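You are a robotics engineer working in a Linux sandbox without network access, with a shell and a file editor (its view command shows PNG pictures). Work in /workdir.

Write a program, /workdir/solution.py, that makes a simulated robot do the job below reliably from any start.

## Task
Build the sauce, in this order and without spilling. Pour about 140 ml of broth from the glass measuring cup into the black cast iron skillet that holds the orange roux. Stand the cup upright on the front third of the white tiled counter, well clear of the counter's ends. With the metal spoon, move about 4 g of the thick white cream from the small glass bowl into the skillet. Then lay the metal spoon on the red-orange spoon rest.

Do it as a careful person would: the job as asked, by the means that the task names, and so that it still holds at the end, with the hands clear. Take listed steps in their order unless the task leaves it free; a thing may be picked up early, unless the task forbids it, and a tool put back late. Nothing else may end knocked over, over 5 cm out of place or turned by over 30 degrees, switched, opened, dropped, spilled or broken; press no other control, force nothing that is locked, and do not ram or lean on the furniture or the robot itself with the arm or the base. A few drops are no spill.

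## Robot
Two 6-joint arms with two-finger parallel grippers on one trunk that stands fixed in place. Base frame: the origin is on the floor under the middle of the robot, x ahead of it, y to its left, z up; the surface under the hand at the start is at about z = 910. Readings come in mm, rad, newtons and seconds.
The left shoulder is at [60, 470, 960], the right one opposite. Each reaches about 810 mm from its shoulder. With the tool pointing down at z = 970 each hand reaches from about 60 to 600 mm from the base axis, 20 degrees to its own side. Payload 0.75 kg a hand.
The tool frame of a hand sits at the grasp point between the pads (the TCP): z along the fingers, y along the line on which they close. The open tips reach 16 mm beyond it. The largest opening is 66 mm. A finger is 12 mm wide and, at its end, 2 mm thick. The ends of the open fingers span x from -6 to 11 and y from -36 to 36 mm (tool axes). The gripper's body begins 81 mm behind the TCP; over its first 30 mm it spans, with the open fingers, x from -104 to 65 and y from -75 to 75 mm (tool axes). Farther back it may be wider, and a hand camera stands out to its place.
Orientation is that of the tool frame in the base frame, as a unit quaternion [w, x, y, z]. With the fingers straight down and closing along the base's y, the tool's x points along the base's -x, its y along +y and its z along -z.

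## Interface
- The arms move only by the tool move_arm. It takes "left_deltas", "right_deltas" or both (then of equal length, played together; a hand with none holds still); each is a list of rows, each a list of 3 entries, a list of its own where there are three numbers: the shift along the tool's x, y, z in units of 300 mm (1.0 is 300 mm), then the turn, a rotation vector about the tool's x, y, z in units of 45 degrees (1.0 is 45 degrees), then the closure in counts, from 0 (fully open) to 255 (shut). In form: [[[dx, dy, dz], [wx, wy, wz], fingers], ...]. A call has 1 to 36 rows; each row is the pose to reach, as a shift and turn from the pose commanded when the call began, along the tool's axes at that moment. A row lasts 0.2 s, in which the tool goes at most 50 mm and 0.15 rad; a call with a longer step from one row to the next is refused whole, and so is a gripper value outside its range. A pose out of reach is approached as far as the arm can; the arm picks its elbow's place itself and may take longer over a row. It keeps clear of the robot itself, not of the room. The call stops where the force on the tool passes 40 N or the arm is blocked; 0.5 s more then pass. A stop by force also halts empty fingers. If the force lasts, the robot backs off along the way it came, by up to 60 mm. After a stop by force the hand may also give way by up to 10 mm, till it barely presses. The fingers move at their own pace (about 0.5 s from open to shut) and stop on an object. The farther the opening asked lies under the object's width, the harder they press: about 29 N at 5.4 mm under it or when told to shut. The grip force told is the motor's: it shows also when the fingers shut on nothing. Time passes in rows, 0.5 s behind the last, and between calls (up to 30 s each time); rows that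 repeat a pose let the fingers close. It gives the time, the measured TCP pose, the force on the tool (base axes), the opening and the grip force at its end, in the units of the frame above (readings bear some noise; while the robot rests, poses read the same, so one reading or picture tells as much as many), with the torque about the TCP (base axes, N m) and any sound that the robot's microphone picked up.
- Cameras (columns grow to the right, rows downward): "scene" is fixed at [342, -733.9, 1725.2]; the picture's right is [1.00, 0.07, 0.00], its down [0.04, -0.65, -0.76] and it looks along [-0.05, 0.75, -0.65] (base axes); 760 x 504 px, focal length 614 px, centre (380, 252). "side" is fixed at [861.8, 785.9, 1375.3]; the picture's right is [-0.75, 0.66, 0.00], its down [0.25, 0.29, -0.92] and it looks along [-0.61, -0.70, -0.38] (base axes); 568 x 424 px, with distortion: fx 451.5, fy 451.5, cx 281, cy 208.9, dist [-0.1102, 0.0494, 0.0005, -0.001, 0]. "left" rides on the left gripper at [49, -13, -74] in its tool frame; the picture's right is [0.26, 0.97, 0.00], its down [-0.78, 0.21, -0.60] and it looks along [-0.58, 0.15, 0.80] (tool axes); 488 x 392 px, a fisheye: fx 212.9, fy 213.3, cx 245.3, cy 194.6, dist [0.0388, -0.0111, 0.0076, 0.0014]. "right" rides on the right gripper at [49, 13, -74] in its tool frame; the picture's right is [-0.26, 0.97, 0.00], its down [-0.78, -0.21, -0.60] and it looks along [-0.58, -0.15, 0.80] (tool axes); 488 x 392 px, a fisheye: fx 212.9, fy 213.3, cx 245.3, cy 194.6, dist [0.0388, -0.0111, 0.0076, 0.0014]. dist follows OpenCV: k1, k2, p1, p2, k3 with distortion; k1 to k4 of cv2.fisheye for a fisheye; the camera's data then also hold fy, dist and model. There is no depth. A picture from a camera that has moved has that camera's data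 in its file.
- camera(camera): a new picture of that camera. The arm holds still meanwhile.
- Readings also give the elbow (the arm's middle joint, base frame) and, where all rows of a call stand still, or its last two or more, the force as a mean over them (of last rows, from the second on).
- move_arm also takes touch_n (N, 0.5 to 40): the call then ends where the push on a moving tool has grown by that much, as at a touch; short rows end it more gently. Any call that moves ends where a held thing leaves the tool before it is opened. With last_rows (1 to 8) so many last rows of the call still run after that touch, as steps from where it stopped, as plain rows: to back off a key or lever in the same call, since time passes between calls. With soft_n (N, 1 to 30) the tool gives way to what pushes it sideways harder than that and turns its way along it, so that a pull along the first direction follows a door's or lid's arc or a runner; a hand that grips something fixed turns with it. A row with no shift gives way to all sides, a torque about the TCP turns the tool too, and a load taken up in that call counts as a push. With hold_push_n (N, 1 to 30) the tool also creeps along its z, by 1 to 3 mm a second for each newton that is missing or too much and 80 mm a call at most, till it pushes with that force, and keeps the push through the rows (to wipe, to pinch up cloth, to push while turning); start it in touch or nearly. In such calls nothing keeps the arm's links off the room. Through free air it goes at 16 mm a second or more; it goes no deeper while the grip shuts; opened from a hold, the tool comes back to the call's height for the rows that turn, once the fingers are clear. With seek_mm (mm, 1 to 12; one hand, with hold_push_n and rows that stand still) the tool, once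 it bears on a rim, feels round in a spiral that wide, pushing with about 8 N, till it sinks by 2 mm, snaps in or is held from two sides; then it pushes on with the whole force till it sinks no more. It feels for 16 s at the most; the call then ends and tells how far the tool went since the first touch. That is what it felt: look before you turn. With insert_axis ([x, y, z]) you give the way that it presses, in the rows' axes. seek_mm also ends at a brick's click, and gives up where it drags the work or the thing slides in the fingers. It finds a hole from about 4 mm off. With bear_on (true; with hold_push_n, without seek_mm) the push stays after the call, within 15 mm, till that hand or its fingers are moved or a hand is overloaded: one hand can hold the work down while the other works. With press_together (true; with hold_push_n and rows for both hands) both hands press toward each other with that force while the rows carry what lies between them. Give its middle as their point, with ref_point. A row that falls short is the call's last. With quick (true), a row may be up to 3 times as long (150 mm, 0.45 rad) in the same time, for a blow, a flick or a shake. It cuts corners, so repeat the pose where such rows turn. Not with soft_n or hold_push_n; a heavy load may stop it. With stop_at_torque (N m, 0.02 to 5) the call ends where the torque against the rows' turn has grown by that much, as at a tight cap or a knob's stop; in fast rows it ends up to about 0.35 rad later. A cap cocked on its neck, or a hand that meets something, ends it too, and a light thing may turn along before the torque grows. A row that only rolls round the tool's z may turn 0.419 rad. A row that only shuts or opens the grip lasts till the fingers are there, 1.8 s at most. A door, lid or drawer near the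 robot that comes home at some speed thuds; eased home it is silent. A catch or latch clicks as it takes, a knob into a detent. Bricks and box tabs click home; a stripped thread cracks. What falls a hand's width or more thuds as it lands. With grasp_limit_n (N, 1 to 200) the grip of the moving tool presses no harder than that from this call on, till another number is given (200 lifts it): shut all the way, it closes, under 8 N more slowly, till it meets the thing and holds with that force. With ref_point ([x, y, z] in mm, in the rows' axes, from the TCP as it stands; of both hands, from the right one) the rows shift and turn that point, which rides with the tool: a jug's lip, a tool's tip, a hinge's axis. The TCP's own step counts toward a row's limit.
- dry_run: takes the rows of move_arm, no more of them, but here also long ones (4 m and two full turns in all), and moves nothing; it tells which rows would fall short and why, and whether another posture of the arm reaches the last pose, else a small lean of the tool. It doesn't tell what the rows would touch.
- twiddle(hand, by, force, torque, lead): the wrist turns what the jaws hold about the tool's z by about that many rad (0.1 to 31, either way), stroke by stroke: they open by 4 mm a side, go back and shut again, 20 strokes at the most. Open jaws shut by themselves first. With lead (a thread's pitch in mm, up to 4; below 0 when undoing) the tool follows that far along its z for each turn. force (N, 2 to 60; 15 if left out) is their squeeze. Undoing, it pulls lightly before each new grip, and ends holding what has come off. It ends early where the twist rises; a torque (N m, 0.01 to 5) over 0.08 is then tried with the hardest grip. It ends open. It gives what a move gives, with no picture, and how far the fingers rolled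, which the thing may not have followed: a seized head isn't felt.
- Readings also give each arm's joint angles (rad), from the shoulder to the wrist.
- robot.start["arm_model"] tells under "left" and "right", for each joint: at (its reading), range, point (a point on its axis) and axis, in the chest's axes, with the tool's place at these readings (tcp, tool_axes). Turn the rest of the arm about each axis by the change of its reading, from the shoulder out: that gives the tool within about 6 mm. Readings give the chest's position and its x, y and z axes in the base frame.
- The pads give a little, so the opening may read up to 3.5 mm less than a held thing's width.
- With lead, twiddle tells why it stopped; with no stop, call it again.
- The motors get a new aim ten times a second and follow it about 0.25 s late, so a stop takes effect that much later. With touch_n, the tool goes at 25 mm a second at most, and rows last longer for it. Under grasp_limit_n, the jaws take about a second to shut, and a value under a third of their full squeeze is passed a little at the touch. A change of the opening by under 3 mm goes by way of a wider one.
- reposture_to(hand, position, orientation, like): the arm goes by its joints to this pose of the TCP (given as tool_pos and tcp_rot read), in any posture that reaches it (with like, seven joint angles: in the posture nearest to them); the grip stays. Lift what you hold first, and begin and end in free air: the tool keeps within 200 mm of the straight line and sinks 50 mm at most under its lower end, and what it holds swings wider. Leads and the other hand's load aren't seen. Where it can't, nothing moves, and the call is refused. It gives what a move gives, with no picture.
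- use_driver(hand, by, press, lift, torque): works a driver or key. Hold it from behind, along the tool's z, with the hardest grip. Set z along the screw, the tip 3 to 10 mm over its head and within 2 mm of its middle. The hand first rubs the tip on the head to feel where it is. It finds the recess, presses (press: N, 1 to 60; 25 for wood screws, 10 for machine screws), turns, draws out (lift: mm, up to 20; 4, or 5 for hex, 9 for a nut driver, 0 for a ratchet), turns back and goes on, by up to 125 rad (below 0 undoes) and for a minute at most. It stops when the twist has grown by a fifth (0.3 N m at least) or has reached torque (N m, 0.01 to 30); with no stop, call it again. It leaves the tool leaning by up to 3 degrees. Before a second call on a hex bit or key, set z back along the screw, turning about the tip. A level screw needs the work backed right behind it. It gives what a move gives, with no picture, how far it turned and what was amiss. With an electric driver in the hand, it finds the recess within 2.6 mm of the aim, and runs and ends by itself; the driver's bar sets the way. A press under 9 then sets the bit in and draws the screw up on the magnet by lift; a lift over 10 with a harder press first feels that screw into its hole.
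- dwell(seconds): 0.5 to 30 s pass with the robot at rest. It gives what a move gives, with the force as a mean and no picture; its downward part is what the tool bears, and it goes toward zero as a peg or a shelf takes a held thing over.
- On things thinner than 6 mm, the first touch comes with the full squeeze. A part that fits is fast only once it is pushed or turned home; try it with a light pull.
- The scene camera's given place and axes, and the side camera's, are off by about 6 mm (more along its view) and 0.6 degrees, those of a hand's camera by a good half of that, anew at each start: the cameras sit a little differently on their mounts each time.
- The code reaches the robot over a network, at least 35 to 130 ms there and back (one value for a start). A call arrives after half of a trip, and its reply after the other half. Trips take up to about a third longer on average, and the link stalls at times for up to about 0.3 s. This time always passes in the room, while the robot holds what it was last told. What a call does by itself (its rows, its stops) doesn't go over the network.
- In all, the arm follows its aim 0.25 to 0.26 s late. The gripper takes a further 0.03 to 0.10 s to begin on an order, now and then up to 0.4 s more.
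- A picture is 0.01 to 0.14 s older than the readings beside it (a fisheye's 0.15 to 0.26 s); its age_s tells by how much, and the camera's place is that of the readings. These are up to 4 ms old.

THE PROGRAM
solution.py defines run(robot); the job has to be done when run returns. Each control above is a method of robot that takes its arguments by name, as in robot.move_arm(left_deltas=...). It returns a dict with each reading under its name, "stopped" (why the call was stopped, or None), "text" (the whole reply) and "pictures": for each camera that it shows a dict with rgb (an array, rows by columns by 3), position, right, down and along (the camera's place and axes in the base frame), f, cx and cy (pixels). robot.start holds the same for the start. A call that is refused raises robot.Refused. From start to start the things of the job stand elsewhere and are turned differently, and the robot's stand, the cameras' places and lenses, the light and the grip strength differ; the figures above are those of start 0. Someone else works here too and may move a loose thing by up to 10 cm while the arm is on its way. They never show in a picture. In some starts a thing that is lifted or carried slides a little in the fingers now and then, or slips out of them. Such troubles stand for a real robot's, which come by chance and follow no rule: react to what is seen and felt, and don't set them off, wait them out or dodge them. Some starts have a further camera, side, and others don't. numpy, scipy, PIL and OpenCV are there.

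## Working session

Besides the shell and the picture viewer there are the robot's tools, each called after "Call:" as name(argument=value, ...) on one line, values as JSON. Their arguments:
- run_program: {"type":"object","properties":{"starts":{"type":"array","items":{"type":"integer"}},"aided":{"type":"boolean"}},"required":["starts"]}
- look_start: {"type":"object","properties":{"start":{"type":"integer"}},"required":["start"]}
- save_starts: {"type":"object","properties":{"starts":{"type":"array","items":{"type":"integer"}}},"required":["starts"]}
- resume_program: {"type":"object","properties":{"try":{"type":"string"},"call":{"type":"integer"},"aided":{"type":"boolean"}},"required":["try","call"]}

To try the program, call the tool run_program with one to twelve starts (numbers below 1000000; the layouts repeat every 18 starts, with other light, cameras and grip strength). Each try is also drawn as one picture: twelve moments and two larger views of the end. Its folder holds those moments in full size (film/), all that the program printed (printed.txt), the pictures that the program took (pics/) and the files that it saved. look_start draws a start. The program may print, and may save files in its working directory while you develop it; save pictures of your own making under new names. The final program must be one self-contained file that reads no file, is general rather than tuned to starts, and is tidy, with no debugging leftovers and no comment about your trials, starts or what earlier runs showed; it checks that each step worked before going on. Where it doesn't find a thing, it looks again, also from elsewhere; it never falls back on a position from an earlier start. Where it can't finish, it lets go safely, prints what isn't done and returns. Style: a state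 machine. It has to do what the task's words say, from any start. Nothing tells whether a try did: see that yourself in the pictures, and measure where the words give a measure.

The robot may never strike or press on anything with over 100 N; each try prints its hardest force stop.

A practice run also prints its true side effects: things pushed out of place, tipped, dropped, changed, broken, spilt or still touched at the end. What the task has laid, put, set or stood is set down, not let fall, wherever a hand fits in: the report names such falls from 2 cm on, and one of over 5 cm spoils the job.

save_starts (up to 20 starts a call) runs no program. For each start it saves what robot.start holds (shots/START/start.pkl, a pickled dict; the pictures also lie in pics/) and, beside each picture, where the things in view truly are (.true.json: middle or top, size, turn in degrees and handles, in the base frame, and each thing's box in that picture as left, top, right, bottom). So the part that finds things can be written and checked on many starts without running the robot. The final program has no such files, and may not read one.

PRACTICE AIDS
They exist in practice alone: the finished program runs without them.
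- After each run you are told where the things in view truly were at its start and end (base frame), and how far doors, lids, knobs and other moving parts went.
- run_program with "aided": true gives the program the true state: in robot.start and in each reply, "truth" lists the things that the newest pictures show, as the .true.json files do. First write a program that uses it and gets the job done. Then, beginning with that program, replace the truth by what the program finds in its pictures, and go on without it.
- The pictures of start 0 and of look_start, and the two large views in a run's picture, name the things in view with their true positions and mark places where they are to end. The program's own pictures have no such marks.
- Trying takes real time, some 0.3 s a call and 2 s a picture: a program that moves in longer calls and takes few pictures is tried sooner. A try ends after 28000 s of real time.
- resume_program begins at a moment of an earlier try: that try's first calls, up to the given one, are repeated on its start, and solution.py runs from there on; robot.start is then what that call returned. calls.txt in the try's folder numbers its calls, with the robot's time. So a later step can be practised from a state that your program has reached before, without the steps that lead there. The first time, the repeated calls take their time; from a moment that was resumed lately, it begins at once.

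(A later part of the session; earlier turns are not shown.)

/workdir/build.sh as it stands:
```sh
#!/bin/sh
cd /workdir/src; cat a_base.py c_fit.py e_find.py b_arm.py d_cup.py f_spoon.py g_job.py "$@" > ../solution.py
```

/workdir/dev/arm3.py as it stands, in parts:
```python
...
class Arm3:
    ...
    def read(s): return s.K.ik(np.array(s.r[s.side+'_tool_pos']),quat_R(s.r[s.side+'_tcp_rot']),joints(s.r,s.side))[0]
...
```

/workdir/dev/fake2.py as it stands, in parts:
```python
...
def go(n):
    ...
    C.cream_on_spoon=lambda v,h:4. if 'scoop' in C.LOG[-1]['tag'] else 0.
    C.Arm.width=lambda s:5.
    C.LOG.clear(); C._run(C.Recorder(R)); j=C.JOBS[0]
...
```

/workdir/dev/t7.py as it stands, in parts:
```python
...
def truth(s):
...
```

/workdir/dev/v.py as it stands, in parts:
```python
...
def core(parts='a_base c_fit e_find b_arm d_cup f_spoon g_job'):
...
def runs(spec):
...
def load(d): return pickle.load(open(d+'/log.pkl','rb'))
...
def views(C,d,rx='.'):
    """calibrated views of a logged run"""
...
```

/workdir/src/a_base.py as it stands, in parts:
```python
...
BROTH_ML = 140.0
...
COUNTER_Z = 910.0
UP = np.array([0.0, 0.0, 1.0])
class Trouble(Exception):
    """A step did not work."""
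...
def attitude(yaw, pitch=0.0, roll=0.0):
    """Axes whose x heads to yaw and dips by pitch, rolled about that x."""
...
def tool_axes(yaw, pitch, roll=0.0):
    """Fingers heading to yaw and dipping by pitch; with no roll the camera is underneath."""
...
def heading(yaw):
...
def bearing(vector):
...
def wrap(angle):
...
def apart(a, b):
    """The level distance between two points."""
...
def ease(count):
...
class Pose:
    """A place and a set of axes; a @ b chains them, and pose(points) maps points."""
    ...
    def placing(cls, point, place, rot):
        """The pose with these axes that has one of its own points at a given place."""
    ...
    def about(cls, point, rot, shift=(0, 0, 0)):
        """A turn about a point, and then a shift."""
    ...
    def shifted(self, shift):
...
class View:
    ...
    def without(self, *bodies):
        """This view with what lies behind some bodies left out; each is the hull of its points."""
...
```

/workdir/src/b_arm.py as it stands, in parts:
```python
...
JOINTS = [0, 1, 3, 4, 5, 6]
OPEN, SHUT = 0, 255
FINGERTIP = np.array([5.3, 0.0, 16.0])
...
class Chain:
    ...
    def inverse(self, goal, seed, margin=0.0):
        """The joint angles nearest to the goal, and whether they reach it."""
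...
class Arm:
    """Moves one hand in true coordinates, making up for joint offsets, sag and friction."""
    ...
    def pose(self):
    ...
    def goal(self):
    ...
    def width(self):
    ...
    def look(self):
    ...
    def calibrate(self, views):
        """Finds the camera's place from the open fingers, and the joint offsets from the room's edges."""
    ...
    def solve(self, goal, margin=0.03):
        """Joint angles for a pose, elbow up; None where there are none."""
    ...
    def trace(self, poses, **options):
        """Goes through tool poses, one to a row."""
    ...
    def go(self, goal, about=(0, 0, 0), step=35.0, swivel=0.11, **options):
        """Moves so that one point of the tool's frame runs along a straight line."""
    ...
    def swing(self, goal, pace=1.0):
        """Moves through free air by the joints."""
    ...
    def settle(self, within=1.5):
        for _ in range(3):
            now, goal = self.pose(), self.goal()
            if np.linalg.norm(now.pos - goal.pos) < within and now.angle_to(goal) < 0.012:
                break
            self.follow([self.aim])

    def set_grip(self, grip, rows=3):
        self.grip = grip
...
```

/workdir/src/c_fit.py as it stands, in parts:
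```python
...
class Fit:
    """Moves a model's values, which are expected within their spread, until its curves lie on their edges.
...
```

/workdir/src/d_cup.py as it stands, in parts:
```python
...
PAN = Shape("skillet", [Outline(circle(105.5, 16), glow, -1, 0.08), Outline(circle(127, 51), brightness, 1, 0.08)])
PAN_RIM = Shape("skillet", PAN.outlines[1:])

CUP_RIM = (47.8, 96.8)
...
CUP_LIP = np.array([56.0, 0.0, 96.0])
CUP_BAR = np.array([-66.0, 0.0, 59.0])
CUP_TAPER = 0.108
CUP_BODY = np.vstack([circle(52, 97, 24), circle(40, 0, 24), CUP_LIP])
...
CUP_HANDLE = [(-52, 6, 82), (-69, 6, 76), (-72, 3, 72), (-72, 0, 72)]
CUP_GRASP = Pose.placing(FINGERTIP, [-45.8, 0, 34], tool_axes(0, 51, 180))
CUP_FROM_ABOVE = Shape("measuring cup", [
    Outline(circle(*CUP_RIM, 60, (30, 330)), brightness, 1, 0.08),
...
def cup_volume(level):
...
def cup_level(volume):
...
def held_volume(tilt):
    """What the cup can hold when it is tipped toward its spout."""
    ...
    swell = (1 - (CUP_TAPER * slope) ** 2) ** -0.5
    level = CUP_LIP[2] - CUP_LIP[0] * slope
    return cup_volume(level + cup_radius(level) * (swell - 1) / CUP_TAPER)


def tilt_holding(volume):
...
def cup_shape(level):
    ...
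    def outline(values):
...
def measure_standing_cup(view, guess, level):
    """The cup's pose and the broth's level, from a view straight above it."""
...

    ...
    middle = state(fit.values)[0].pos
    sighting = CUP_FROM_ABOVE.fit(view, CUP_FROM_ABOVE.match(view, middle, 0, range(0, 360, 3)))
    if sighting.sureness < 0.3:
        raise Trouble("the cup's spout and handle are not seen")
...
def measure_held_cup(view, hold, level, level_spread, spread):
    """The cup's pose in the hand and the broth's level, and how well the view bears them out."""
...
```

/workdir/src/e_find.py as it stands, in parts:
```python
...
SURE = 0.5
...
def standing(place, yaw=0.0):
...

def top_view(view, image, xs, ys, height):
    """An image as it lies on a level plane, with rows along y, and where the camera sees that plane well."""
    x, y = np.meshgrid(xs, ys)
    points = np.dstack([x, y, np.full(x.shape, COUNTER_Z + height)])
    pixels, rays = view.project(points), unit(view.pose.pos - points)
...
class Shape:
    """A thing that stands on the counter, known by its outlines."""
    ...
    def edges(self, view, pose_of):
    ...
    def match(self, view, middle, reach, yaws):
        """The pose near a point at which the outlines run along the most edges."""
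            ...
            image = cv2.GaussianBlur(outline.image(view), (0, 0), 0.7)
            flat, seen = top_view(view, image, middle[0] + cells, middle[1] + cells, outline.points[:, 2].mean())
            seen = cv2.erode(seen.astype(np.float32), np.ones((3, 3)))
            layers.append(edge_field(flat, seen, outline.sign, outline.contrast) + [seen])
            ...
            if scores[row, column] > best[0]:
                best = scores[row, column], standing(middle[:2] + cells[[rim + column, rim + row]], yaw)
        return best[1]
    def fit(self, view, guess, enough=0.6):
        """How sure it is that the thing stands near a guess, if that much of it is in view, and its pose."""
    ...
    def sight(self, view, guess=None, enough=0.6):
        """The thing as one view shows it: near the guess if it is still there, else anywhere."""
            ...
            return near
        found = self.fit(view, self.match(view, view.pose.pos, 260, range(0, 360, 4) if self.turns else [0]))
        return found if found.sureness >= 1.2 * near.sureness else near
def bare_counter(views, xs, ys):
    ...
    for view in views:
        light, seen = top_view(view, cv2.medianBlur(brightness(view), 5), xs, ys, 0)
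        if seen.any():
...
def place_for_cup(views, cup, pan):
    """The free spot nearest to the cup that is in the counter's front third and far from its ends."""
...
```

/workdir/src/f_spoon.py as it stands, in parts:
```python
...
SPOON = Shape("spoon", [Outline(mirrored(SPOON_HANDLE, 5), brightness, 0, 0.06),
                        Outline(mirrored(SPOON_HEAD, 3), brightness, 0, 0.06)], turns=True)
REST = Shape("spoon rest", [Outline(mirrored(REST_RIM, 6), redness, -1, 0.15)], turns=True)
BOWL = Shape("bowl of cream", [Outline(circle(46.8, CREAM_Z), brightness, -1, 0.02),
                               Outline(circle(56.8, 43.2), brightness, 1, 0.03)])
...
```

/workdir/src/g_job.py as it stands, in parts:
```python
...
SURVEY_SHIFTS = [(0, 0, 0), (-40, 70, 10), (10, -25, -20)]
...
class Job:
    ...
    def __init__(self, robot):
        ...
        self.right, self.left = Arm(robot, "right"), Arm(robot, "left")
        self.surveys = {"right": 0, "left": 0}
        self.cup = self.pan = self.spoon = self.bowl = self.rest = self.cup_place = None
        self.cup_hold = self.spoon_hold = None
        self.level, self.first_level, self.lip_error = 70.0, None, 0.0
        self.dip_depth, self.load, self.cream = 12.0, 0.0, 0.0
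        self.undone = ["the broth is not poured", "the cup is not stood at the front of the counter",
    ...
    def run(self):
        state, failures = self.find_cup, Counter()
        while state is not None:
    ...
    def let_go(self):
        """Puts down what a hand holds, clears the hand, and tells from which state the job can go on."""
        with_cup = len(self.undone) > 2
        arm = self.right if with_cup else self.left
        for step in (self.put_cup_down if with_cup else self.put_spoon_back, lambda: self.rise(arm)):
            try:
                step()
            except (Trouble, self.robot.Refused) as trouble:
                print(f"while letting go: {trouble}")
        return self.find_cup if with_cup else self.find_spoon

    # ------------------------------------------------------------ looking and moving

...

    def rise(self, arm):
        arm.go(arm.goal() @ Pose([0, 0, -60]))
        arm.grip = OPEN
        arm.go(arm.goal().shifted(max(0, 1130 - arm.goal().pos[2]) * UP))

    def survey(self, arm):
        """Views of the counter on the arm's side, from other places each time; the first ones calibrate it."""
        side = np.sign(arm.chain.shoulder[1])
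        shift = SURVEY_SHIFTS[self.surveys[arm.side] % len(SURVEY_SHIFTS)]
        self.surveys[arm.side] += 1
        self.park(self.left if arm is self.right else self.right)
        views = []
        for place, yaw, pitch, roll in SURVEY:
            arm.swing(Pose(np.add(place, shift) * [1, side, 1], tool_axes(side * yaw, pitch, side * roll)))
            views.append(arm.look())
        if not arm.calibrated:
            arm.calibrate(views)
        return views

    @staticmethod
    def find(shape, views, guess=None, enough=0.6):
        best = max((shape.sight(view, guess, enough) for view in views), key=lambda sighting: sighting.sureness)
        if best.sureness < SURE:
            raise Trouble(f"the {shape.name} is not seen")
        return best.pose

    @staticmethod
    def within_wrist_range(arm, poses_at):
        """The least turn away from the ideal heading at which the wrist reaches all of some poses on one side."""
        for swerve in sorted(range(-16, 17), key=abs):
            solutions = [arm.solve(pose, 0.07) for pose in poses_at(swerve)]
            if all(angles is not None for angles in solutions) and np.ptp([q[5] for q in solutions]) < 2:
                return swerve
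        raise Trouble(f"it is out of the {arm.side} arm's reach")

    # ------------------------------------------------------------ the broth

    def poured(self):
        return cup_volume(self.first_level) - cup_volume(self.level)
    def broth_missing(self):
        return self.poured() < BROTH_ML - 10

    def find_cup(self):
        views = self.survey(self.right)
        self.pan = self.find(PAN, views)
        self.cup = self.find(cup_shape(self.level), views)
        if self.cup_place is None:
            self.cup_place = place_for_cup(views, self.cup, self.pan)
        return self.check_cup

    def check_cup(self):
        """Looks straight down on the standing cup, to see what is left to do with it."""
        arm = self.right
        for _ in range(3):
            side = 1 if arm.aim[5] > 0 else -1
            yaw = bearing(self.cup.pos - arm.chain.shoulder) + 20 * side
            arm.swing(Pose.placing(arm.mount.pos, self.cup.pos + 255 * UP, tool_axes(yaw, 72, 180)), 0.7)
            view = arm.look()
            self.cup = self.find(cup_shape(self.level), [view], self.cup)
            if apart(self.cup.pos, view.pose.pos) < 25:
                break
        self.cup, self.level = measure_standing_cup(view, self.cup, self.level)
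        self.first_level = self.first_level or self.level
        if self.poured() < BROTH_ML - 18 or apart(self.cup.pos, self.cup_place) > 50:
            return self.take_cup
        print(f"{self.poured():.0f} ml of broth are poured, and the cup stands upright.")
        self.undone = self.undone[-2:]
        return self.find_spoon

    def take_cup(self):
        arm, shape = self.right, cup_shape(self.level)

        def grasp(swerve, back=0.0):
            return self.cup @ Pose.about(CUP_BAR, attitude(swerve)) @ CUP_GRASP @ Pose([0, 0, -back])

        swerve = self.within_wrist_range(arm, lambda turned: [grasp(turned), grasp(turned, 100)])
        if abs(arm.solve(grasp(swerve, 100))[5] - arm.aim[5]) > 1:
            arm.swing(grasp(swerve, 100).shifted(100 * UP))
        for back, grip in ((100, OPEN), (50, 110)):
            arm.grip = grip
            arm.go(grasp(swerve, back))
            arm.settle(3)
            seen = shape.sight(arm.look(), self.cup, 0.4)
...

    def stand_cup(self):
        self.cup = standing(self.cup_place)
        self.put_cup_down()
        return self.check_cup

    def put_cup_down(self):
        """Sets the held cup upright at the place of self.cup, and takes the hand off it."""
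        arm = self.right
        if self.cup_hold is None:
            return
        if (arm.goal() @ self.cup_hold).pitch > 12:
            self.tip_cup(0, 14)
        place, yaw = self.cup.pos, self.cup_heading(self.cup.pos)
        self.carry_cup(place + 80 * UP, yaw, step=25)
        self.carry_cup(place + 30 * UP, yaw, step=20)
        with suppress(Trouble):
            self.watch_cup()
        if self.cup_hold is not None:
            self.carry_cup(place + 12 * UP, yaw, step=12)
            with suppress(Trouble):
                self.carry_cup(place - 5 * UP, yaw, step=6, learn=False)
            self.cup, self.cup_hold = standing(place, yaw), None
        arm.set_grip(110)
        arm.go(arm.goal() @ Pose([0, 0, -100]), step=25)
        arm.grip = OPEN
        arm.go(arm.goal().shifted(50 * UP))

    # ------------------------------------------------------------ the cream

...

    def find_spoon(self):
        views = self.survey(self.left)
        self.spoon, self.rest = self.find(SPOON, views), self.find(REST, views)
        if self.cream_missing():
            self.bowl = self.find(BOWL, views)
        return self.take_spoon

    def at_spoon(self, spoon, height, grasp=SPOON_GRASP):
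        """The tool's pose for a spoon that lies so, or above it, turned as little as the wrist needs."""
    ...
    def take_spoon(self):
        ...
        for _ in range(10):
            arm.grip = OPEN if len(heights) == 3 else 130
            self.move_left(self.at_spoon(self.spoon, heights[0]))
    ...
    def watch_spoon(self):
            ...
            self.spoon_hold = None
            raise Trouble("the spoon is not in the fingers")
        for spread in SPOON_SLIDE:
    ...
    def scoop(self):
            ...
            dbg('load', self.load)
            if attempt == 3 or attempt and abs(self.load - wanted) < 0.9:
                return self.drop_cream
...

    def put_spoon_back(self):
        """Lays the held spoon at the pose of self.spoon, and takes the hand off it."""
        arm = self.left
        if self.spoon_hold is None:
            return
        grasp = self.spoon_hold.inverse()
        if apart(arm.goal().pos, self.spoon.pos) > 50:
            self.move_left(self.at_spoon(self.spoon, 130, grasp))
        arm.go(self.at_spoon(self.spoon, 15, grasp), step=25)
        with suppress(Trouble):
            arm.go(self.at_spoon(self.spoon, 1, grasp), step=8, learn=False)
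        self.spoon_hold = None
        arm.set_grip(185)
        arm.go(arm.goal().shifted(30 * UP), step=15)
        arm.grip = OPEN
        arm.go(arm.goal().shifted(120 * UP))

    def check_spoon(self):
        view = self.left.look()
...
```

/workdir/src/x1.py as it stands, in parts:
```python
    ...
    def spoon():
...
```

View /workdir/dev/m1.png

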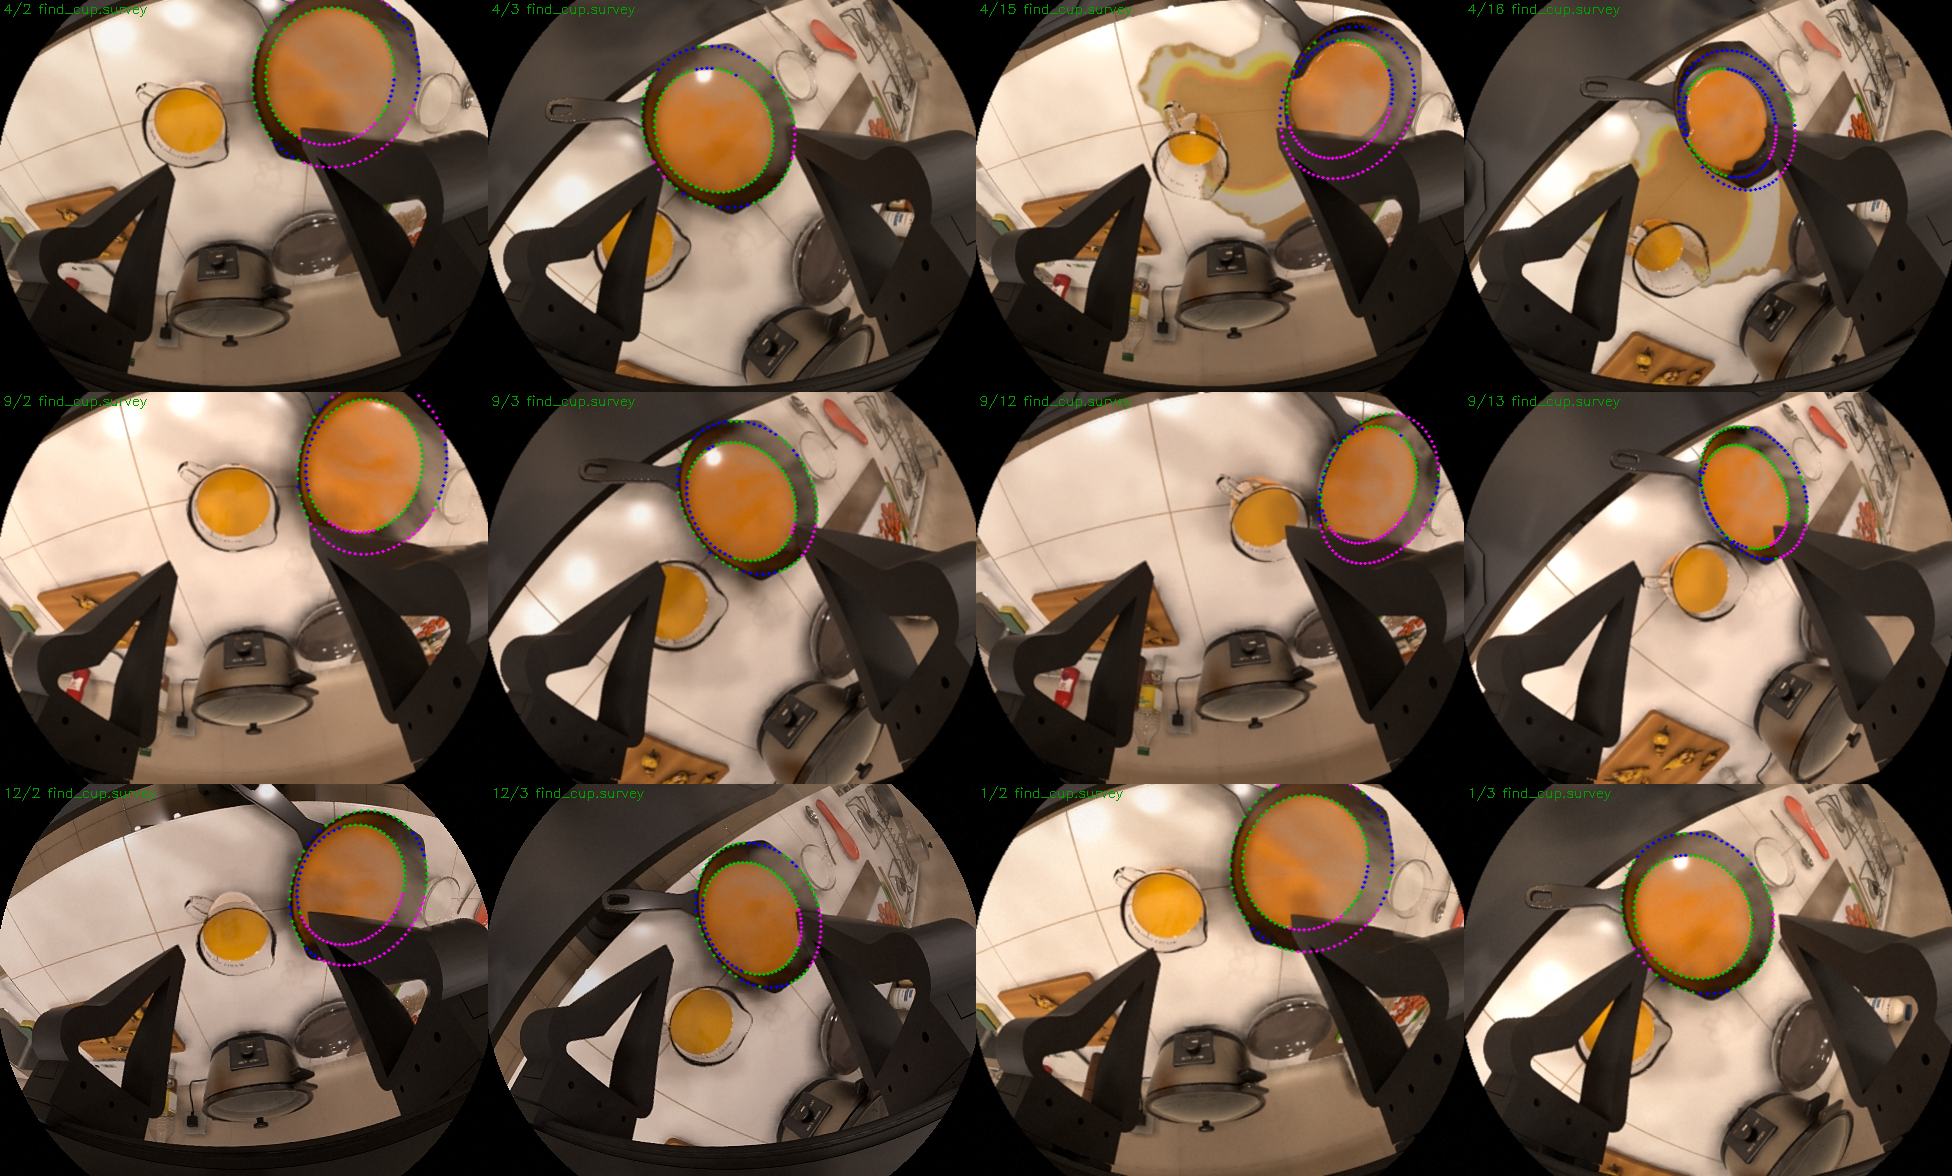

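```bash
cd /workdir; cp -r src src_v1; python - <<'E'
import re
def sub(f,a,b,n=1):
    s=open(f).read(); assert s.count(a)>=1,(f,a); open(f,'w').write(s.replace(a,b) if n==0 else s.replace(a,b,n))
f='src/e_find.py'
sub(f,'''def top_view(view, image, xs, ys, height):''','''def top_view(view, image, xs, ys, z):''')
sub(f,'np.full(x.shape, COUNTER_Z + height)])','np.full(x.shape, z)])')
sub(f,'''            flat, seen = top_view(view, image, middle[0] + cells, middle[1] + cells, outline.points[:, 2].mean())''',
'''            flat, seen = top_view(view, image, middle[0] + cells, middle[1] + cells,
                                  middle[2] + outline.points[:, 2].mean())''')
sub(f,'''standing(middle[:2] + cells[[rim + column, rim + row]], yaw)''','''Pose(middle + [cells[rim + column], cells[rim + row], 0], attitude(yaw))''')
sub(f,'''        found = self.fit(view, self.match(view, view.pose.pos, 260, range(0, 360, 4) if self.turns else [0]))''',
'''        yaws = range(0, 360, 4) if self.turns else [0]
        found = self.fit(view, self.match(view, standing(view.pose.pos).pos, 260, yaws))''')
sub(f,'xs, ys, 0)','xs, ys, COUNTER_Z)',0)
f='src/d_cup.py'
sub(f,'CUP_BAR = np.array([-66.0, 0.0, 59.0])','CUP_BRIM = (44.5, 96.5)\nCUP_BAR = np.array([-65.0, 0.0, 67.0])')
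sub(f,'tool_axes(0, 51, 180)','tool_axes(0, 60, 180)')
sub(f,'level = CUP_LIP[2] - CUP_LIP[0] * slope','level = CUP_BRIM[1] - CUP_BRIM[0] * slope')
sub(f,'PAN_RIM = Shape("skillet", PAN.outlines[1:])\n','')
sub(f,'CUP_FROM_ABOVE.match(view, middle, 0, range(0, 360, 3))','CUP_FROM_ABOVE.match(view, middle, 2, range(0, 360, 2))')
E
cd dev; cat > t23.py <<'E'
from v import *
C=core()
ims=[]
for d in runs(sys.argv[1]):
    V=views(C,d,'r:(check_cup|experiment)$')
    if '025' in d: V=V[:1]
    for v in V:
        j=v.e['job']; t=v.truth['measuring cup']; y=t['yaw']+180
        g=C.cup_shape(j['level']).sight(v,C.Pose(*j['cup']))
        try: cup,level=C.measure_standing_cup(v,g.pose,j['level'])
        except C.Trouble as e: print(v.name,e,t['tilt'],g.sureness); continue
        s=C.CUP_FROM_ABOVE; m=s.match(v,cup.pos,2,range(0,360,2))
        f=C.Fit(s.edges(v,lambda x:C.Pose(m.pos+x[:3],C.attitude(m.yaw+x[3]))),np.zeros(4),[2.5,2.5,2,1.5])
        print(v.name,round(g.sureness,2),round(C.wrap(cup.yaw-y),1),np.array(f.support),'level',round(level,2),cup.pos-np.r_[np.array(t['centre'][:2])+8*C.heading(y)[:2],910])
E
python t23.py 24,25
```

```text
1/6 check_cup 0.85 -0.7 [1.   0.75 0.7 ] level 73.49 [-3.42 12.22  3.79]
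1/13 check_cup 0.87 -0.7 [1.   0.77 0.71] level 73.33 [-3.36 12.05  4.07]
1/20 check_cup 0.84 -0.5 [0.99 0.79 0.75] level 73.46 [-3.48 12.3   4.24]
1/27 check_cup 0.86 -0.6 [0.98 0.85 0.84] level 73.4 [-3.14 12.01  4.  ]
1/34 check_cup 0.87 -0.8 [0.98 0.78 0.73] level 73.6 [-3.43 12.05  3.54]
4/6 check_cup 0.87 -1.1 [0.99 0.77 0.82] level 73.25 [-0.73 10.65  2.73]
5/6 check_cup 0.87 -0.5 [1.   0.76 0.76] level 73.5 [4.87 3.69 0.48]
5/18 check_cup 0.89 -0.7 [1.   0.78 0.79] level 73.64 [5.19 4.52 0.33]
5/30 check_cup 0.89 -0.1 [1.   0.72 0.76] level 73.59 [4.78 4.33 0.47]
5/40 check_cup 0.86 -0.2 [1.   0.73 0.76] level 73.57 [5.53 3.76 0.33]
9/6 check_cup 0.88 -0.8 [0.99 0.85 0.92] level 73.19 [-1.54  9.06  3.35]
9/22 check_cup 0.9 -1.1 [0.99 0.73 0.86] level 73.37 [-1.82  9.    2.97]
9/32 check_cup 0.86 -0.7 [0.98 0.77 0.9 ] level 73.38 [-1.02  8.8   2.75]
9/48 check_cup 0.88 -0.7 [1.   0.73 0.87] level 73.52 [-1.78  8.94  2.76]
12/6 check_cup 0.82 -0.5 [0.97 0.82 0.93] level 73.47 [ 2.43 10.93  1.39]
12/22 check_cup 0.78 -0.5 [0.91 0.49 0.67] level 46.77 [ 1.92 11.64  5.28]
16/6 check_cup 0.9 -0.6 [1.   0.76 0.62] level 73.01 [ 3.34 10.93 -0.78]
1/6 experiment 0.83 -0.7 [0.99 0.73 0.72] level 73.55 [-7.35 14.07  6.9 ]
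4/6 experiment 0.86 -0.6 [0.99 0.76 0.85] level 73.33 [3.47 7.31 1.39]
12/6 experiment 0.86 -0.4 [1.   0.78 0.89] level 73.52 [ 2.15 11.16  1.78]
16/6 experiment 0.89 -0.4 [1.   0.8  0.73] level 72.95 [3.81 9.23 1.35]
```

```bash
cd /workdir; cat > /tmp/ed.py <<'E'
def sub(f,a,b,n=1):
    f='/workdir/src/'+f
    s=open(f).read(); assert s.count(a)>=1,(f,a); open(f,'w').write(s.replace(a,b) if n==0 else s.replace(a,b,n))
def between(f,a,b,new):
    f='/workdir/src/'+f
    s=open(f).read(); i=s.index(a); j=s.index(b,i); open(f,'w').write(s[:i]+new+s[j:])
E
cp /tmp/ed.py dev/ed.py; cd dev; python - <<'E'
from ed import *
sub('d_cup.py','sighting.sureness < 0.3:','sighting.sureness < SURE:')
g='g_job.py'
sub(g,'''        self.cup = self.pan = self.spoon = self.bowl = self.rest = self.cup_place = None
        self.cup_hold = self.spoon_hold = None
        self.level, self.first_level, self.lip_error = 70.0, None, 0.0
''','''        self.cup = self.pan = self.watched_pan = self.spoon = self.bowl = self.rest = self.cup_place = None
        self.cup_hold = self.spoon_hold = None
        self.level, self.first_level, self.lip_error, self.lip_setback = 70.0, None, 0.0, 0.0
''')
between(g,'    def rise(self','    @staticmethod\n    def within','''    def rise(self, arm):
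        if arm.goal().pos[2] < COUNTER_Z + 120:
            arm.go(arm.goal() @ Pose([0, 0, -60]))
        arm.grip = OPEN
        arm.go(arm.goal().shifted(max(0, COUNTER_Z + 220 - arm.goal().pos[2]) * UP))

    def survey(self, arm, *shapes):
        """Views of the counter on the arm's side, and the things in them; if one is missing, from elsewhere."""
        side = np.sign(arm.chain.shoulder[1])
        self.park(self.left if arm is self.right else self.right)
        for shift in SURVEY_SHIFTS:
            views = []
            for place, yaw, pitch, roll in SURVEY:
                arm.swing(Pose(np.add(place, shift) * [1, side, 1], tool_axes(side * yaw, pitch, side * roll)))
                views.append(arm.look())
            try:
                if not arm.calibrated:
                    arm.calibrate(views)
                return views, *(self.find(shape, views) for shape in shapes)
            except Trouble as trouble:
                print(f"survey: {trouble}")
        raise Trouble(f"looking again on the {arm.side} has not helped")

    @staticmethod
    def find(shape, views, guess=None, enough=0.6):
        best = max((shape.sight(view, guess, enough) for view in views), key=lambda sighting: sighting.sureness)
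        if best.sureness < SURE:
            raise Trouble(f"the {shape.name} is not seen")
        return best.pose

    @staticmethod
    def hover(arm, place, short, height, pitch):
        """Brings the camera, uppermost on the hand, to a height over a place or so far short of it."""
        yaw = bearing(place - arm.chain.shoulder)
        eye = place - short * heading(yaw) + height * UP
        arm.swing(Pose.placing(arm.mount.pos, eye, tool_axes(yaw + np.copysign(20, arm.aim[5]), pitch, 180)), 0.7)

''')
sub(g,'''        self.surveys = {"right": 0, "left": 0}
''','')
between(g,'    def find_cup(self','    def stand_cup','''    def find_cup(self):
        if not self.left.calibrated:
            self.survey(self.left)
        views, self.pan, self.cup = self.survey(self.right, PAN, cup_shape(self.level))
        if self.cup_place is None:
            self.cup_place = place_for_cup(views, self.cup, self.pan)
        return self.check_pan

    def check_pan(self):
        """Looks at the skillet with both hands; the left one stays, to watch it while the cup hides it."""
        self.hover(self.right, self.pan.pos, 120, 270, 50)
        self.hover(self.left, self.pan.pos, 150, 290, 48)
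        self.pan = self.find(PAN, [self.right.look()], self.pan)
        self.watched_pan = self.find(PAN, [self.left.look()], self.pan)
        dbg('pan', self.pan.pos, self.watched_pan.pos)
        return self.check_cup

    def check_cup(self):
        """Looks straight down on the standing cup, to see what is left to do with it."""
        for _ in range(3):
            self.hover(self.right, self.cup.pos, 0, 255, 72)
            view = self.right.look()
            self.cup = self.find(cup_shape(self.level), [view], self.cup)
            if apart(self.cup.pos, view.pose.pos) < 25:
                break
        self.cup, self.level = measure_standing_cup(view, self.cup, self.level)
        self.first_level = self.first_level or self.level
        if self.poured() < BROTH_ML - 14 or apart(self.cup.pos, self.cup_place) > 50:
            return self.take_cup
        print(f"{self.poured():.0f} ml of broth are poured, and the cup stands upright.")
        self.undone = self.undone[-2:]
        return self.find_spoon

    def take_cup(self):
        arm, shape = self.right, cup_shape(self.level)

        def grasp(swerve, back=0.0):
            return self.cup @ Pose.about(CUP_BAR, attitude(swerve)) @ CUP_GRASP @ Pose([0, 0, -back])

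        swerve = self.within_wrist_range(arm, lambda turned: [grasp(turned), grasp(turned, 100)])
        if abs(arm.solve(grasp(swerve, 100))[5] - arm.aim[5]) > 1:
            arm.swing(grasp(swerve, 100).shifted(100 * UP))
        for back, grip in ((100, OPEN), (50, AJAR)):
            arm.grip = grip
            arm.go(grasp(swerve, back))
            arm.settle(3)
            seen = shape.sight(arm.look(), self.cup, 0.4)
            dbg('before', seen.sureness, seen.pose.pos - self.cup.pos, swerve)
            if seen.sureness < 0.35 or apart(seen.pose.pos, self.cup.pos) > 12:
                self.cup = seen.pose if seen.sureness > SURE else self.cup
                self.rise(arm)
                return self.check_cup
            self.cup = standing(seen.pose.pos, self.cup.yaw)
        for push in (8, 13, 18):
            arm.go(grasp(swerve).shifted(push * heading(self.cup.yaw)), step=10, learn=False)
            arm.set_grip(SHUT, 5)
            if 2.5 < arm.width() <= 4.9:
                break
            arm.set_grip(AJAR)
        else:
            raise Trouble("the cup's handle does not come to lie behind the pads")
        hold = (Pose.about(CUP_BAR, attitude(swerve)) @ CUP_GRASP).inverse()
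        seen, level, support = measure_held_cup(arm.look(), hold, self.level, 0.2, [2, 1, 2, 3, 0.4, 0.3])
        dbg('held', support, seen.inverse()(FINGERTIP), level)
        self.cup_hold = seen if support > SURE else hold
        self.cup = standing((arm.goal() @ self.cup_hold).pos, (arm.goal() @ self.cup_hold).yaw)
        self.carry_cup(self.cup.pos + 30 * UP, self.cup.yaw, step=10)
        self.watch_cup()
        self.carry_cup(self.cup.pos + 80 * UP, self.cup.yaw, step=20)
        return self.pour if self.broth_missing() else self.stand_cup

    def carry_cup(self, place, yaw, **options):
        self.right.go(Pose(place, attitude(yaw)) @ self.cup_hold.inverse(), **options)

    def watch_cup(self, level=None):
        """Looks at the held cup and notes how far it has slid; gives the broth's level, if one is expected."""
        view = self.right.look()
        if self.right.width() < 1.5:
            raise Trouble("the cup has slipped out of the fingers")
        for spread in CUP_SLIDE:
            hold, seen, support = measure_held_cup(view, self.cup_hold, level or self.level, 5 if level else 0.3, spread)
            dbg('watch', support, self.right.width(), hold.inverse()(FINGERTIP), (view.tool @ hold).pitch, (CUP_GRASP @ hold).pitch, level, seen)
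            if support > SURE:
                self.cup_hold = hold
                return seen
        return level

    def watch_pan(self):
        """Takes note if the skillet has been moved since the left hand last saw it."""
        view = self.left.look().without((self.right.pose() @ self.cup_hold)(CUP_BODY))
        before, self.watched_pan = self.watched_pan, self.find(PAN, [view], self.watched_pan)
        shift = (self.watched_pan.pos - before.pos) * [1, 1, 0]
        dbg('pan shift', shift)
        self.pan = self.pan.shifted(shift)
        return np.linalg.norm(shift) > 8

    def cup_heading(self, place):
        return bearing(place - self.right.chain.shoulder) + np.copysign(13, self.right.aim[5])

    def pouring(self, tilt):
        """The tool's pose with the cup's lip over the skillet and its foot clear of the skillet's rim and handle."""
        yaw, angle = self.cup_heading(self.pan.pos), np.radians(tilt)
        lip = self.pan.pos - self.lip_setback * heading(yaw) + (64 + 96 * np.cos(angle) - 19 * np.sin(angle)) * UP
        return Pose.placing(CUP_LIP, lip, attitude(yaw, tilt)) @ self.cup_hold.inverse()

    def bring_cup_over_pan(self):
        """Holds the cup upright, with its lip as near to the skillet's middle as the wrist can pour from."""
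        for _ in range(3):
            for self.lip_setback in range(55, 101, 5):
                if self.right.solve(self.pouring(52), 0.02) is not None:
                    break
            dbg('setback', self.lip_setback)
            self.right.go(self.pouring(0).shifted(8 * UP), step=25)
            if not self.watch_pan():
                return
        raise Trouble("the skillet does not stay where it was seen")

    def tip_cup(self, tilt, rate, hold=1):
        """Tips the cup to a tilt, at about so many degrees a second."""
        start = (self.right.goal() @ self.cup_hold).pitch
        rows = int(abs(tilt - start) / rate * 5) + 2
        self.right.trace([self.pouring(start + (tilt - start) * t) for t in ease(rows)], hold=hold)

    def pour(self):
        """Pours a little less than is wanted, sees how much that was, and tops it up."""
        for short in (20, 0, 0):
            self.bring_cup_over_pan()
            self.tip_cup(tilt_holding(cup_volume(self.level)) + self.lip_error - 5, 12)
            self.watch_cup()
            self.tip_cup(tilt_holding(cup_volume(self.first_level) - BROTH_ML + short) + self.lip_error, 5, hold=12)
            reached = (self.right.pose() @ self.cup_hold).pitch
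            self.level = min(self.level, cup_level(held_volume(reached - self.lip_error)))
            self.watch_cup(self.level)
            dbg('tilted', reached, self.level)
            self.tip_cup(0, 14, hold=6)
            self.level = self.watch_cup(self.level)
            self.lip_error = float(np.clip(reached - tilt_holding(cup_volume(self.level)), -6, 6))
            dbg('upright', self.level, self.poured(), self.lip_error)
            if not self.broth_missing():
                break
        return self.stand_cup

''')
sub(g,'return self.poured() < BROTH_ML - 10','return self.poured() < BROTH_ML - 7')
between(g,'    def put_cup_down','    # ------------------------------------------------------------ the cream','''    def put_cup_down(self):
        """Sets the held cup upright at the place of self.cup, and takes the hand off it."""
        arm = self.right
        if self.cup_hold is not None and arm.width() > 1.5:
            if (arm.goal() @ self.cup_hold).pitch > 12:
                self.tip_cup(0, 14)
            place, yaw = self.cup.pos, self.cup_heading(self.cup.pos)
            self.carry_cup(place + 80 * UP, yaw, step=25)
            self.carry_cup(place + 30 * UP, yaw, step=20)
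            self.watch_cup()
            self.carry_cup(place + 12 * UP, yaw, step=12)
            with suppress(Trouble):
                self.carry_cup(place - 4 * UP, yaw, step=6, learn=False)
            self.cup = standing(place, yaw)
        self.cup_hold = None
        if arm.grip == SHUT:
            arm.set_grip(AJAR)
            arm.go(arm.goal() @ Pose([0, 0, -50]), step=20)
        self.rise(arm)

''')
sub(g,'''        for step in (self.put_cup_down if with_cup else self.put_spoon_back, lambda: self.rise(arm)):
            try:
                step()
            except (Trouble, self.robot.Refused) as trouble:
                print(f"while letting go: {trouble}")
''','''        for _ in range(3):
            try:
                (self.put_cup_down if with_cup else self.put_spoon_back)()
                break
            except (Trouble, self.robot.Refused) as trouble:
                print(f"while letting go: {trouble}")
''')
sub(g,'''        arm = self.right if with_cup else self.left
''','')
between(g,'    def find_spoon','    def at_spoon','''    def find_spoon(self):
        _, self.spoon, self.rest, self.bowl = self.survey(self.left, SPOON, REST, BOWL)
        return self.take_spoon

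''')
between(g,'    def put_spoon_back','    def check_spoon','''    def put_spoon_back(self):
        """Lays the held spoon at the pose of self.spoon, and takes the hand off it."""
        arm = self.left
        if self.spoon_hold is not None and arm.width() > 0.8:
            grasp = self.spoon_hold.inverse()
            if apart(arm.goal().pos, self.spoon.pos) > 50:
                self.move_left(self.at_spoon(self.spoon, 130, grasp))
            arm.go(self.at_spoon(self.spoon, 15, grasp), step=25)
            with suppress(Trouble):
                arm.go(self.at_spoon(self.spoon, -1, grasp), step=8, learn=False)
        self.spoon_hold = None
        if arm.grip == SHUT:
            arm.set_grip(185)
            arm.go(arm.goal().shifted(30 * UP), step=15)
        arm.grip = OPEN
        arm.go(arm.goal().shifted(max(0, COUNTER_Z + 160 - arm.goal().pos[2]) * UP))

''')
sub(g,'''            self.spoon_hold = None
            raise Trouble("the spoon is not in the fingers")''','''            raise Trouble("the spoon is not in the fingers")''')
sub(g,'if attempt == 3 or attempt and','if attempt == 1 or attempt and')
sub(g,'self.dip_depth, self.load, self.cream = 12.0','self.dip_depth, self.load, self.cream = 9.0')
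sub(g,'OPEN if len(heights) == 3 else 130','OPEN if len(heights) == 3 else AJAR')
sub('b_arm.py','OPEN, SHUT = 0, 255','OPEN, AJAR, SHUT = 0, 130, 255')
E
cd ..; ./build.sh z_rec.py; cd dev; cat fake.py | head -50; python fake2.py 0 12 16 5 2>&1 | tail -20; grep setback /tmp/debug.txt
```

```text
from lib import *
class Fake:
    """kinematic stand-in to catch errors before a real run"""
    class Refused(Exception): pass
    def __init__(s,n=7):
        s.n=n
        s.start=pickle.load(open(f'/workdir/shots/{n}/start.pkl','rb')); import glob
        T={}
        for f in glob.glob(f'/workdir/shots/{n}/pics/*.true.json'):
            for t in json.load(open(f))['things']: T[t['name']]=t
        s.start['truth']=list(T.values()); s.r=dict(s.start); s.K={h:Kin(s.start,h) for h in('left','right')}; s.r['stopped']=None; s.r['text']='time'; s.r['time']=0
    def move_arm(s,quick=False,**kw):
        s.r=dict(s.r)
        for h in s.K:
            rows=kw.get(h+'_deltas')
            if not rows: continue
            assert len(rows)<=36
            p0,R0=np.array(s.r[h+'_tool_pos']),quat_R(s.r[h+'_tcp_rot']); q=joints(s.r,h); pp,RR=p0,R0
            for d,w,g in rows:
                p,R=p0+R0@np.array(d)*300,R0@rv(np.array(w)*np.pi/4); k=3 if quick else 1
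                assert np.linalg.norm(p-pp)<50*k and np.linalg.norm(logR(R.T@RR))<.15*k,(p-pp,logR(R.T@RR))
                pp,RR=p,R; q,e=s.K[h].ik(p,R,q)
                if e>2e-3: print('FAKE unreachable',p,np.round(q,2))
            s.r[h+'_tool_pos']=p.tolist(); s.r[h+'_tcp_rot']=R_quat(R); s.r[h+'_joint angles']=np.insert(q,2,0).tolist(); n=len(rows)
        s.r['time']=round(s.r['time']+.2*n+.6,1); return s.r
    def dwell(s,seconds): s.r['time']+=seconds; return s.r
    def camera(s,camera): return {'pictures':s.start['pictures'],'truth':s.start['truth']}
if __name__=='__main__':
    import sys; sys.path.insert(0,'/workdir'); os.chdir('/tmp'); import solution; solution.run(Fake(int(sys.argv[1])))
Not done: the broth is not poured; the cup is not stood at the front of the counter; the cream is not in the skillet; the spoon is not on its rest.
0 time 236.8 calls 189 pics 68 min q4 0.85 0.86 max 1.89 2.25
take_cup: the cup's handle does not come to lie behind the pads
take_cup: the cup's handle does not come to lie behind the pads
take_cup: the cup's handle does not come to lie behind the pads
take_cup: the cup's handle does not come to lie behind the pads
Not done: the broth is not poured; the cup is not stood at the front of the counter; the cream is not in the skillet; the spoon is not on its rest.
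12 time 236.2 calls 189 pics 68 min q4 0.86 0.86 max 1.89 2.03
take_cup: the cup's handle does not come to lie behind the pads
take_cup: the cup's handle does not come to lie behind the pads
take_cup: the cup's handle does not come to lie behind the pads
take_cup: the cup's handle does not come to lie behind the pads
Not done: the broth is not poured; the cup is not stood at the front of the counter; the cream is not in the skillet; the spoon is not on its rest.
16 time 237.4 calls 188 pics 68 min q4 0.79 0.86 max 1.89 2.27
take_cup: the cup's handle does not come to lie behind the pads
take_cup: the cup's handle does not come to lie behind the pads
take_cup: the cup's handle does not come to lie behind the pads
take_cup: the cup's handle does not come to lie behind the pads
Not done: the broth is not poured; the cup is not stood at the front of the counter; the cream is not in the skillet; the spoon is not on its rest.
5 time 236.6 calls 188 pics 68 min q4 0.85 0.86 max 1.89 2.4
```

```bash
cd /workdir/dev; python - <<'E'
from ed import *
g='g_job.py'
sub(g,'''        if not self.left.calibrated:
            self.survey(self.left)
''','')
sub(g,'state, failures = self.find_cup, Counter()','state, failures = self.find_spoon, Counter()')
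sub(g,'''SPOON, REST, BOWL)
        return self.take_spoon
''','''SPOON, REST, BOWL)
        return self.take_spoon if self.cup_done() else self.find_cup
''')
between(g,'        with_cup = len(self.undone) > 2','    # ------------------------------------------------------------ looking','''        for _ in range(3):
            try:
                (self.put_spoon_back if self.cup_done() else self.put_cup_down)()
                break
            except (Trouble, self.robot.Refused) as trouble:
                print(f"while letting go: {trouble}")
        return self.find_spoon if self.cup_done() or self.spoon is None else self.find_cup

''')
sub(g,'''    def find_cup(self):''','''    def cup_done(self):
        return len(self.undone) <= 2

    def find_cup(self):''')
sub(g,'''        self.undone = self.undone[-2:]
        return self.find_spoon''','''        self.undone = self.undone[-2:]
        self.park(self.right)
        return self.take_spoon''')
sub(g,'''        self.cup = standing(self.cup_place)
''','''        if apart(self.cup_place, self.pan.pos) < 200:
            self.cup_place[1] = self.pan.pos[1] - 200
        self.cup = standing(self.cup_place)
''')
E
sed -i 's/C.Arm.width=lambda s:5\./C.Arm.width=lambda s:4.5/' fake2.py
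cd ..; ./build.sh z_rec.py; cd dev; for n in 0 12 16 5 2; do python fake2.py $n 2>&1 | tail -20; grep setback /tmp/debug.txt; done; grep 'check_pan\|take_spoon' /tmp/debug.txt | cut -c1-200
```

```text
140 ml of broth are poured, and the cup stands upright.
3.0 g of cream are in the skillet.
The sauce is built.
0 time 174.4 calls 115 pics 41 min q4 0.85 0.86 max 2.45 2.32
setback 55
setback 55
140 ml of broth are poured, and the cup stands upright.
3.0 g of cream are in the skillet.
The sauce is built.
12 time 173.2 calls 115 pics 41 min q4 0.86 0.71 max 2.27 2.08
setback 100
setback 100
140 ml of broth are poured, and the cup stands upright.
3.0 g of cream are in the skillet.
The sauce is built.
16 time 165.2 calls 109 pics 41 min q4 0.79 0.86 max 2.18 2.42
setback 55
setback 55
140 ml of broth are poured, and the cup stands upright.
3.0 g of cream are in the skillet.
The sauce is built.
5 time 167.4 calls 112 pics 41 min q4 0.85 0.86 max 2.09 2.49
setback 55
setback 55
140 ml of broth are poured, and the cup stands upright.
3.0 g of cream are in the skillet.
The sauce is built.
2 time 174.8 calls 114 pics 41 min q4 0.85 0.86 max 2.25 2.19
setback 95
setback 95
   #27 t=30.6 w0 r check_pan aim [ 291.3  -30.4 1092. ] err [-3.6  1.6 -1.5] rot [0.1 0.5 0.1] F [0.6, -0.4, -0.1] w 4.5 q [0.98 0.06 1.55 0.34 0.91 2.59] ([370.0, -160.0, 959.0], -135.0, 0, 910.0)
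   #28 t=34.6 w0 l check_pan aim [ 263.9  165.9 1112.4] err [-0.7 -3.1 -2.4] rot [-0.1  0.6  0.1] F [-1.2, -0.1, -0.7] w 4.5 q [ 0.82 -0.39  1.96  0.39  0.93  2.54] ([340.0, 390.0, 919.0], -90.0, 0, 9
   [pic 12 call 29 right check_pan] ([370.0, -160.0, 959.0], -135.0, 0, 910.0)
   [pic 13 call 30 left check_pan] ([340.0, 390.0, 919.0], -90.0, 0, 910.0)
   #73 t=110.0 w0 l take_spoon.move_left aim [ 263.9  165.9 1112.4] err [0.4 2.6 2.4] rot [ 0.  -0.6 -0. ] F [-1.2, -0.1, -0.7] w 4.5 q [ 0.82 -0.39  1.96  0.39  0.93  2.54] ([340.0, 390.0, 919.0], -9
   #74 t=112.4 w0 l take_spoon.move_left aim [ 340.   395.6 1070. ] err [ 1.8 -0.   1.2] rot [-0.1 -0.2 -0. ] F [-1.2, -0.1, -0.7] w 4.5 q [-0.04 -0.26  1.88  0.44  1.54  1.52] ([340.0, 390.0, 919.0],
   #75 t=113.6 w0 l take_spoon.move_left aim [ 340.   395.6 1059.8] err [-1.2  0.4 -0.5] rot [ 0.1 -0.1  0.1] F [-1.2, -0.1, -0.7] w 4.5 q [-0.04 -0.26  1.91  0.44  1.51  1.5 ] ([340.0, 390.0, 919.0],
   [pic 29 call 76 left take_spoon] ([340.0, 390.0, 919.0], -90.0, 0, 910.0)
   #77 t=115.2 w0 l take_spoon.move_left aim [340.  395.6 974.8] err [-0.1 -0.3 -1. ] rot [-0.1  0.2  0. ] F [-1.2, -0.1, -0.7] w 4.5 q [-0.04 -0.19  2.14  0.46  1.25  1.37] ([340.0, 390.0, 919.0], -9
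   [pic 30 call 78 left take_spoon] ([340.0, 390.0, 919.0], -90.0, 0, 910.0)
   #79 t=116.4 w0 l take_spoon.move_left aim [340.  395.6 945.8] err [ 0.  -0.1  0. ] rot [-0.  0.  0.] F [-1.2, -0.1, -0.7] w 4.5 q [-0.04 -0.15  2.2   0.48  1.15  1.32] ([340.0, 390.0, 919.0], -90.0
   [pic 31 call 80 left take_spoon] ([340.0, 390.0, 919.0], -90.0, 0, 910.0)
   #81 t=117.8 w0 l take_spoon aim [340.  395.6 929.8] err [ 0.  -0.1  0.1] rot [ 0. -0. -0.] F [-1.2, -0.1, -0.7] w 4.5 q [-0.04 -0.12  2.23  0.49  1.1   1.29] ([340.0, 390.0, 919.0], -90.0, 0, 910.0
   #82 t=119.2 w0 l take_spoon aim [340.  395.6 929.8] err [ 0.  -0.1  0.1] rot [ 0. -0. -0.] F [-1.2, -0.1, -0.7] w 4.5 q [-0.04 -0.12  2.23  0.49  1.1   1.29] ([340.0, 390.0, 919.0], -90.0, 0, 910.0
   #83 t=120.8 w0 l take_spoon aim [327.3 417.1 947.8] err [-0.4  0.1  1. ] rot [ 0.1 -0.1 -0.1] F [-1.2, -0.1, -0.7] w 4.5 q [-0.12 -0.19  2.23  0.47  1.19  1.26] ([340.0, 390.0, 919.0], -90.0, 0, 91
   [pic 32 call 84 left take_spoon.watch_spoon] ([340.0, 390.0, 919.0], -90.0, 0, 910.0)
   #85 t=122.6 w0 l take_spoon aim [ 327.3  417.1 1047.8] err [0.8 0.1 1.4] rot [ 0.  -0.2  0.2] F [-1.2, -0.1, -0.7] w 4.5 q [-0.12 -0.29  1.98  0.43  1.51  1.41] ([340.0, 390.0, 919.0], -90.0, 0, 91
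```

```bash
cd /workdir/dev; cat > t21.py <<'E'
from v import *
C=core()
class R: pass
r=R(); r.start=pickle.load(open('/workdir/shots/0/start.pkl','rb'))
arm=C.Arm(r,'right'); arm.chain.high[4]=3
for pan in ((412,62),(362,62),(362,12),(362,-138)):
  pan=np.r_[pan,910.]
  for gp in (60,):
   hold=C.Pose.placing(C.FINGERTIP, [-45.5, 0, 34], C.tool_axes(0, gp, 180)).inverse()
   for short,h in ((55,64),(70,64)):
     out=[]
     for rel in (-75,-60,-45,-30,-13,13,30,45,60,75):
        yaw=C.bearing(pan-arm.chain.shoulder)+rel
        def P(tilt):
            a=np.radians(tilt); lip=pan-short*C.heading(yaw)+(h+96*np.cos(a)-19*np.sin(a))*C.UP
            return C.Pose.placing(C.CUP_LIP,lip,C.attitude(yaw,tilt))@hold.inverse()
        q=arm.solve(P(51)); q0=arm.solve(P(0)); out.append(f"{rel}:"+('  --  ' if q is None or q0 is None else f"{q[2]:.2f},{q[4]:.2f}"))
     print(pan[:2],gp,short,' '.join(out))
E
python t21.py
```

```text
[412.  62.] 60 55 -75:  --   -60:  --   -45:  --   -30:  --   -13:  --   13:  --   30:  --   45:  --   60:  --   75:  --  
[412.  62.] 60 70 -75:  --   -60:  --   -45:  --   -30:  --   -13:  --   13:  --   30:  --   45:  --   60:  --   75:  --  
[362.  62.] 60 55 -75:  --   -60:  --   -45:  --   -30:  --   -13:0.43,2.33 13:0.43,2.33 30:  --   45:  --   60:  --   75:  --  
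[362.  62.] 60 70 -75:  --   -60:  --   -45:  --   -30:0.44,2.26 -13:0.67,2.22 13:0.67,2.22 30:0.44,2.26 45:  --   60:  --   75:  --  
[362.  12.] 60 55 -75:  --   -60:  --   -45:0.66,2.08 -30:0.83,2.09 -13:0.94,2.11 13:0.94,2.11 30:0.84,2.09 45:0.66,2.08 60:  --   75:  --  
[362.  12.] 60 70 -75:  --   -60:0.35,2.11 -45:0.76,2.03 -30:0.94,2.05 -13:1.04,2.07 13:1.04,2.07 30:0.94,2.05 45:0.76,2.03 60:0.35,2.11 75:  --  
[ 362. -138.] 60 55 -75:1.21,1.68 -60:1.34,1.74 -45:1.44,1.81 -30:1.52,1.88 -13:1.57,1.93 13:1.57,1.93 30:1.52,1.88 45:1.44,1.81 60:1.34,1.74 75:1.21,1.68
[ 362. -138.] 60 70 -75:1.22,1.66 -60:1.36,1.72 -45:1.48,1.79 -30:1.57,1.86 -13:1.63,1.92 13:1.63,1.92 30:1.57,1.86 45:1.48,1.79 60:1.36,1.72 75:1.22,1.66
```

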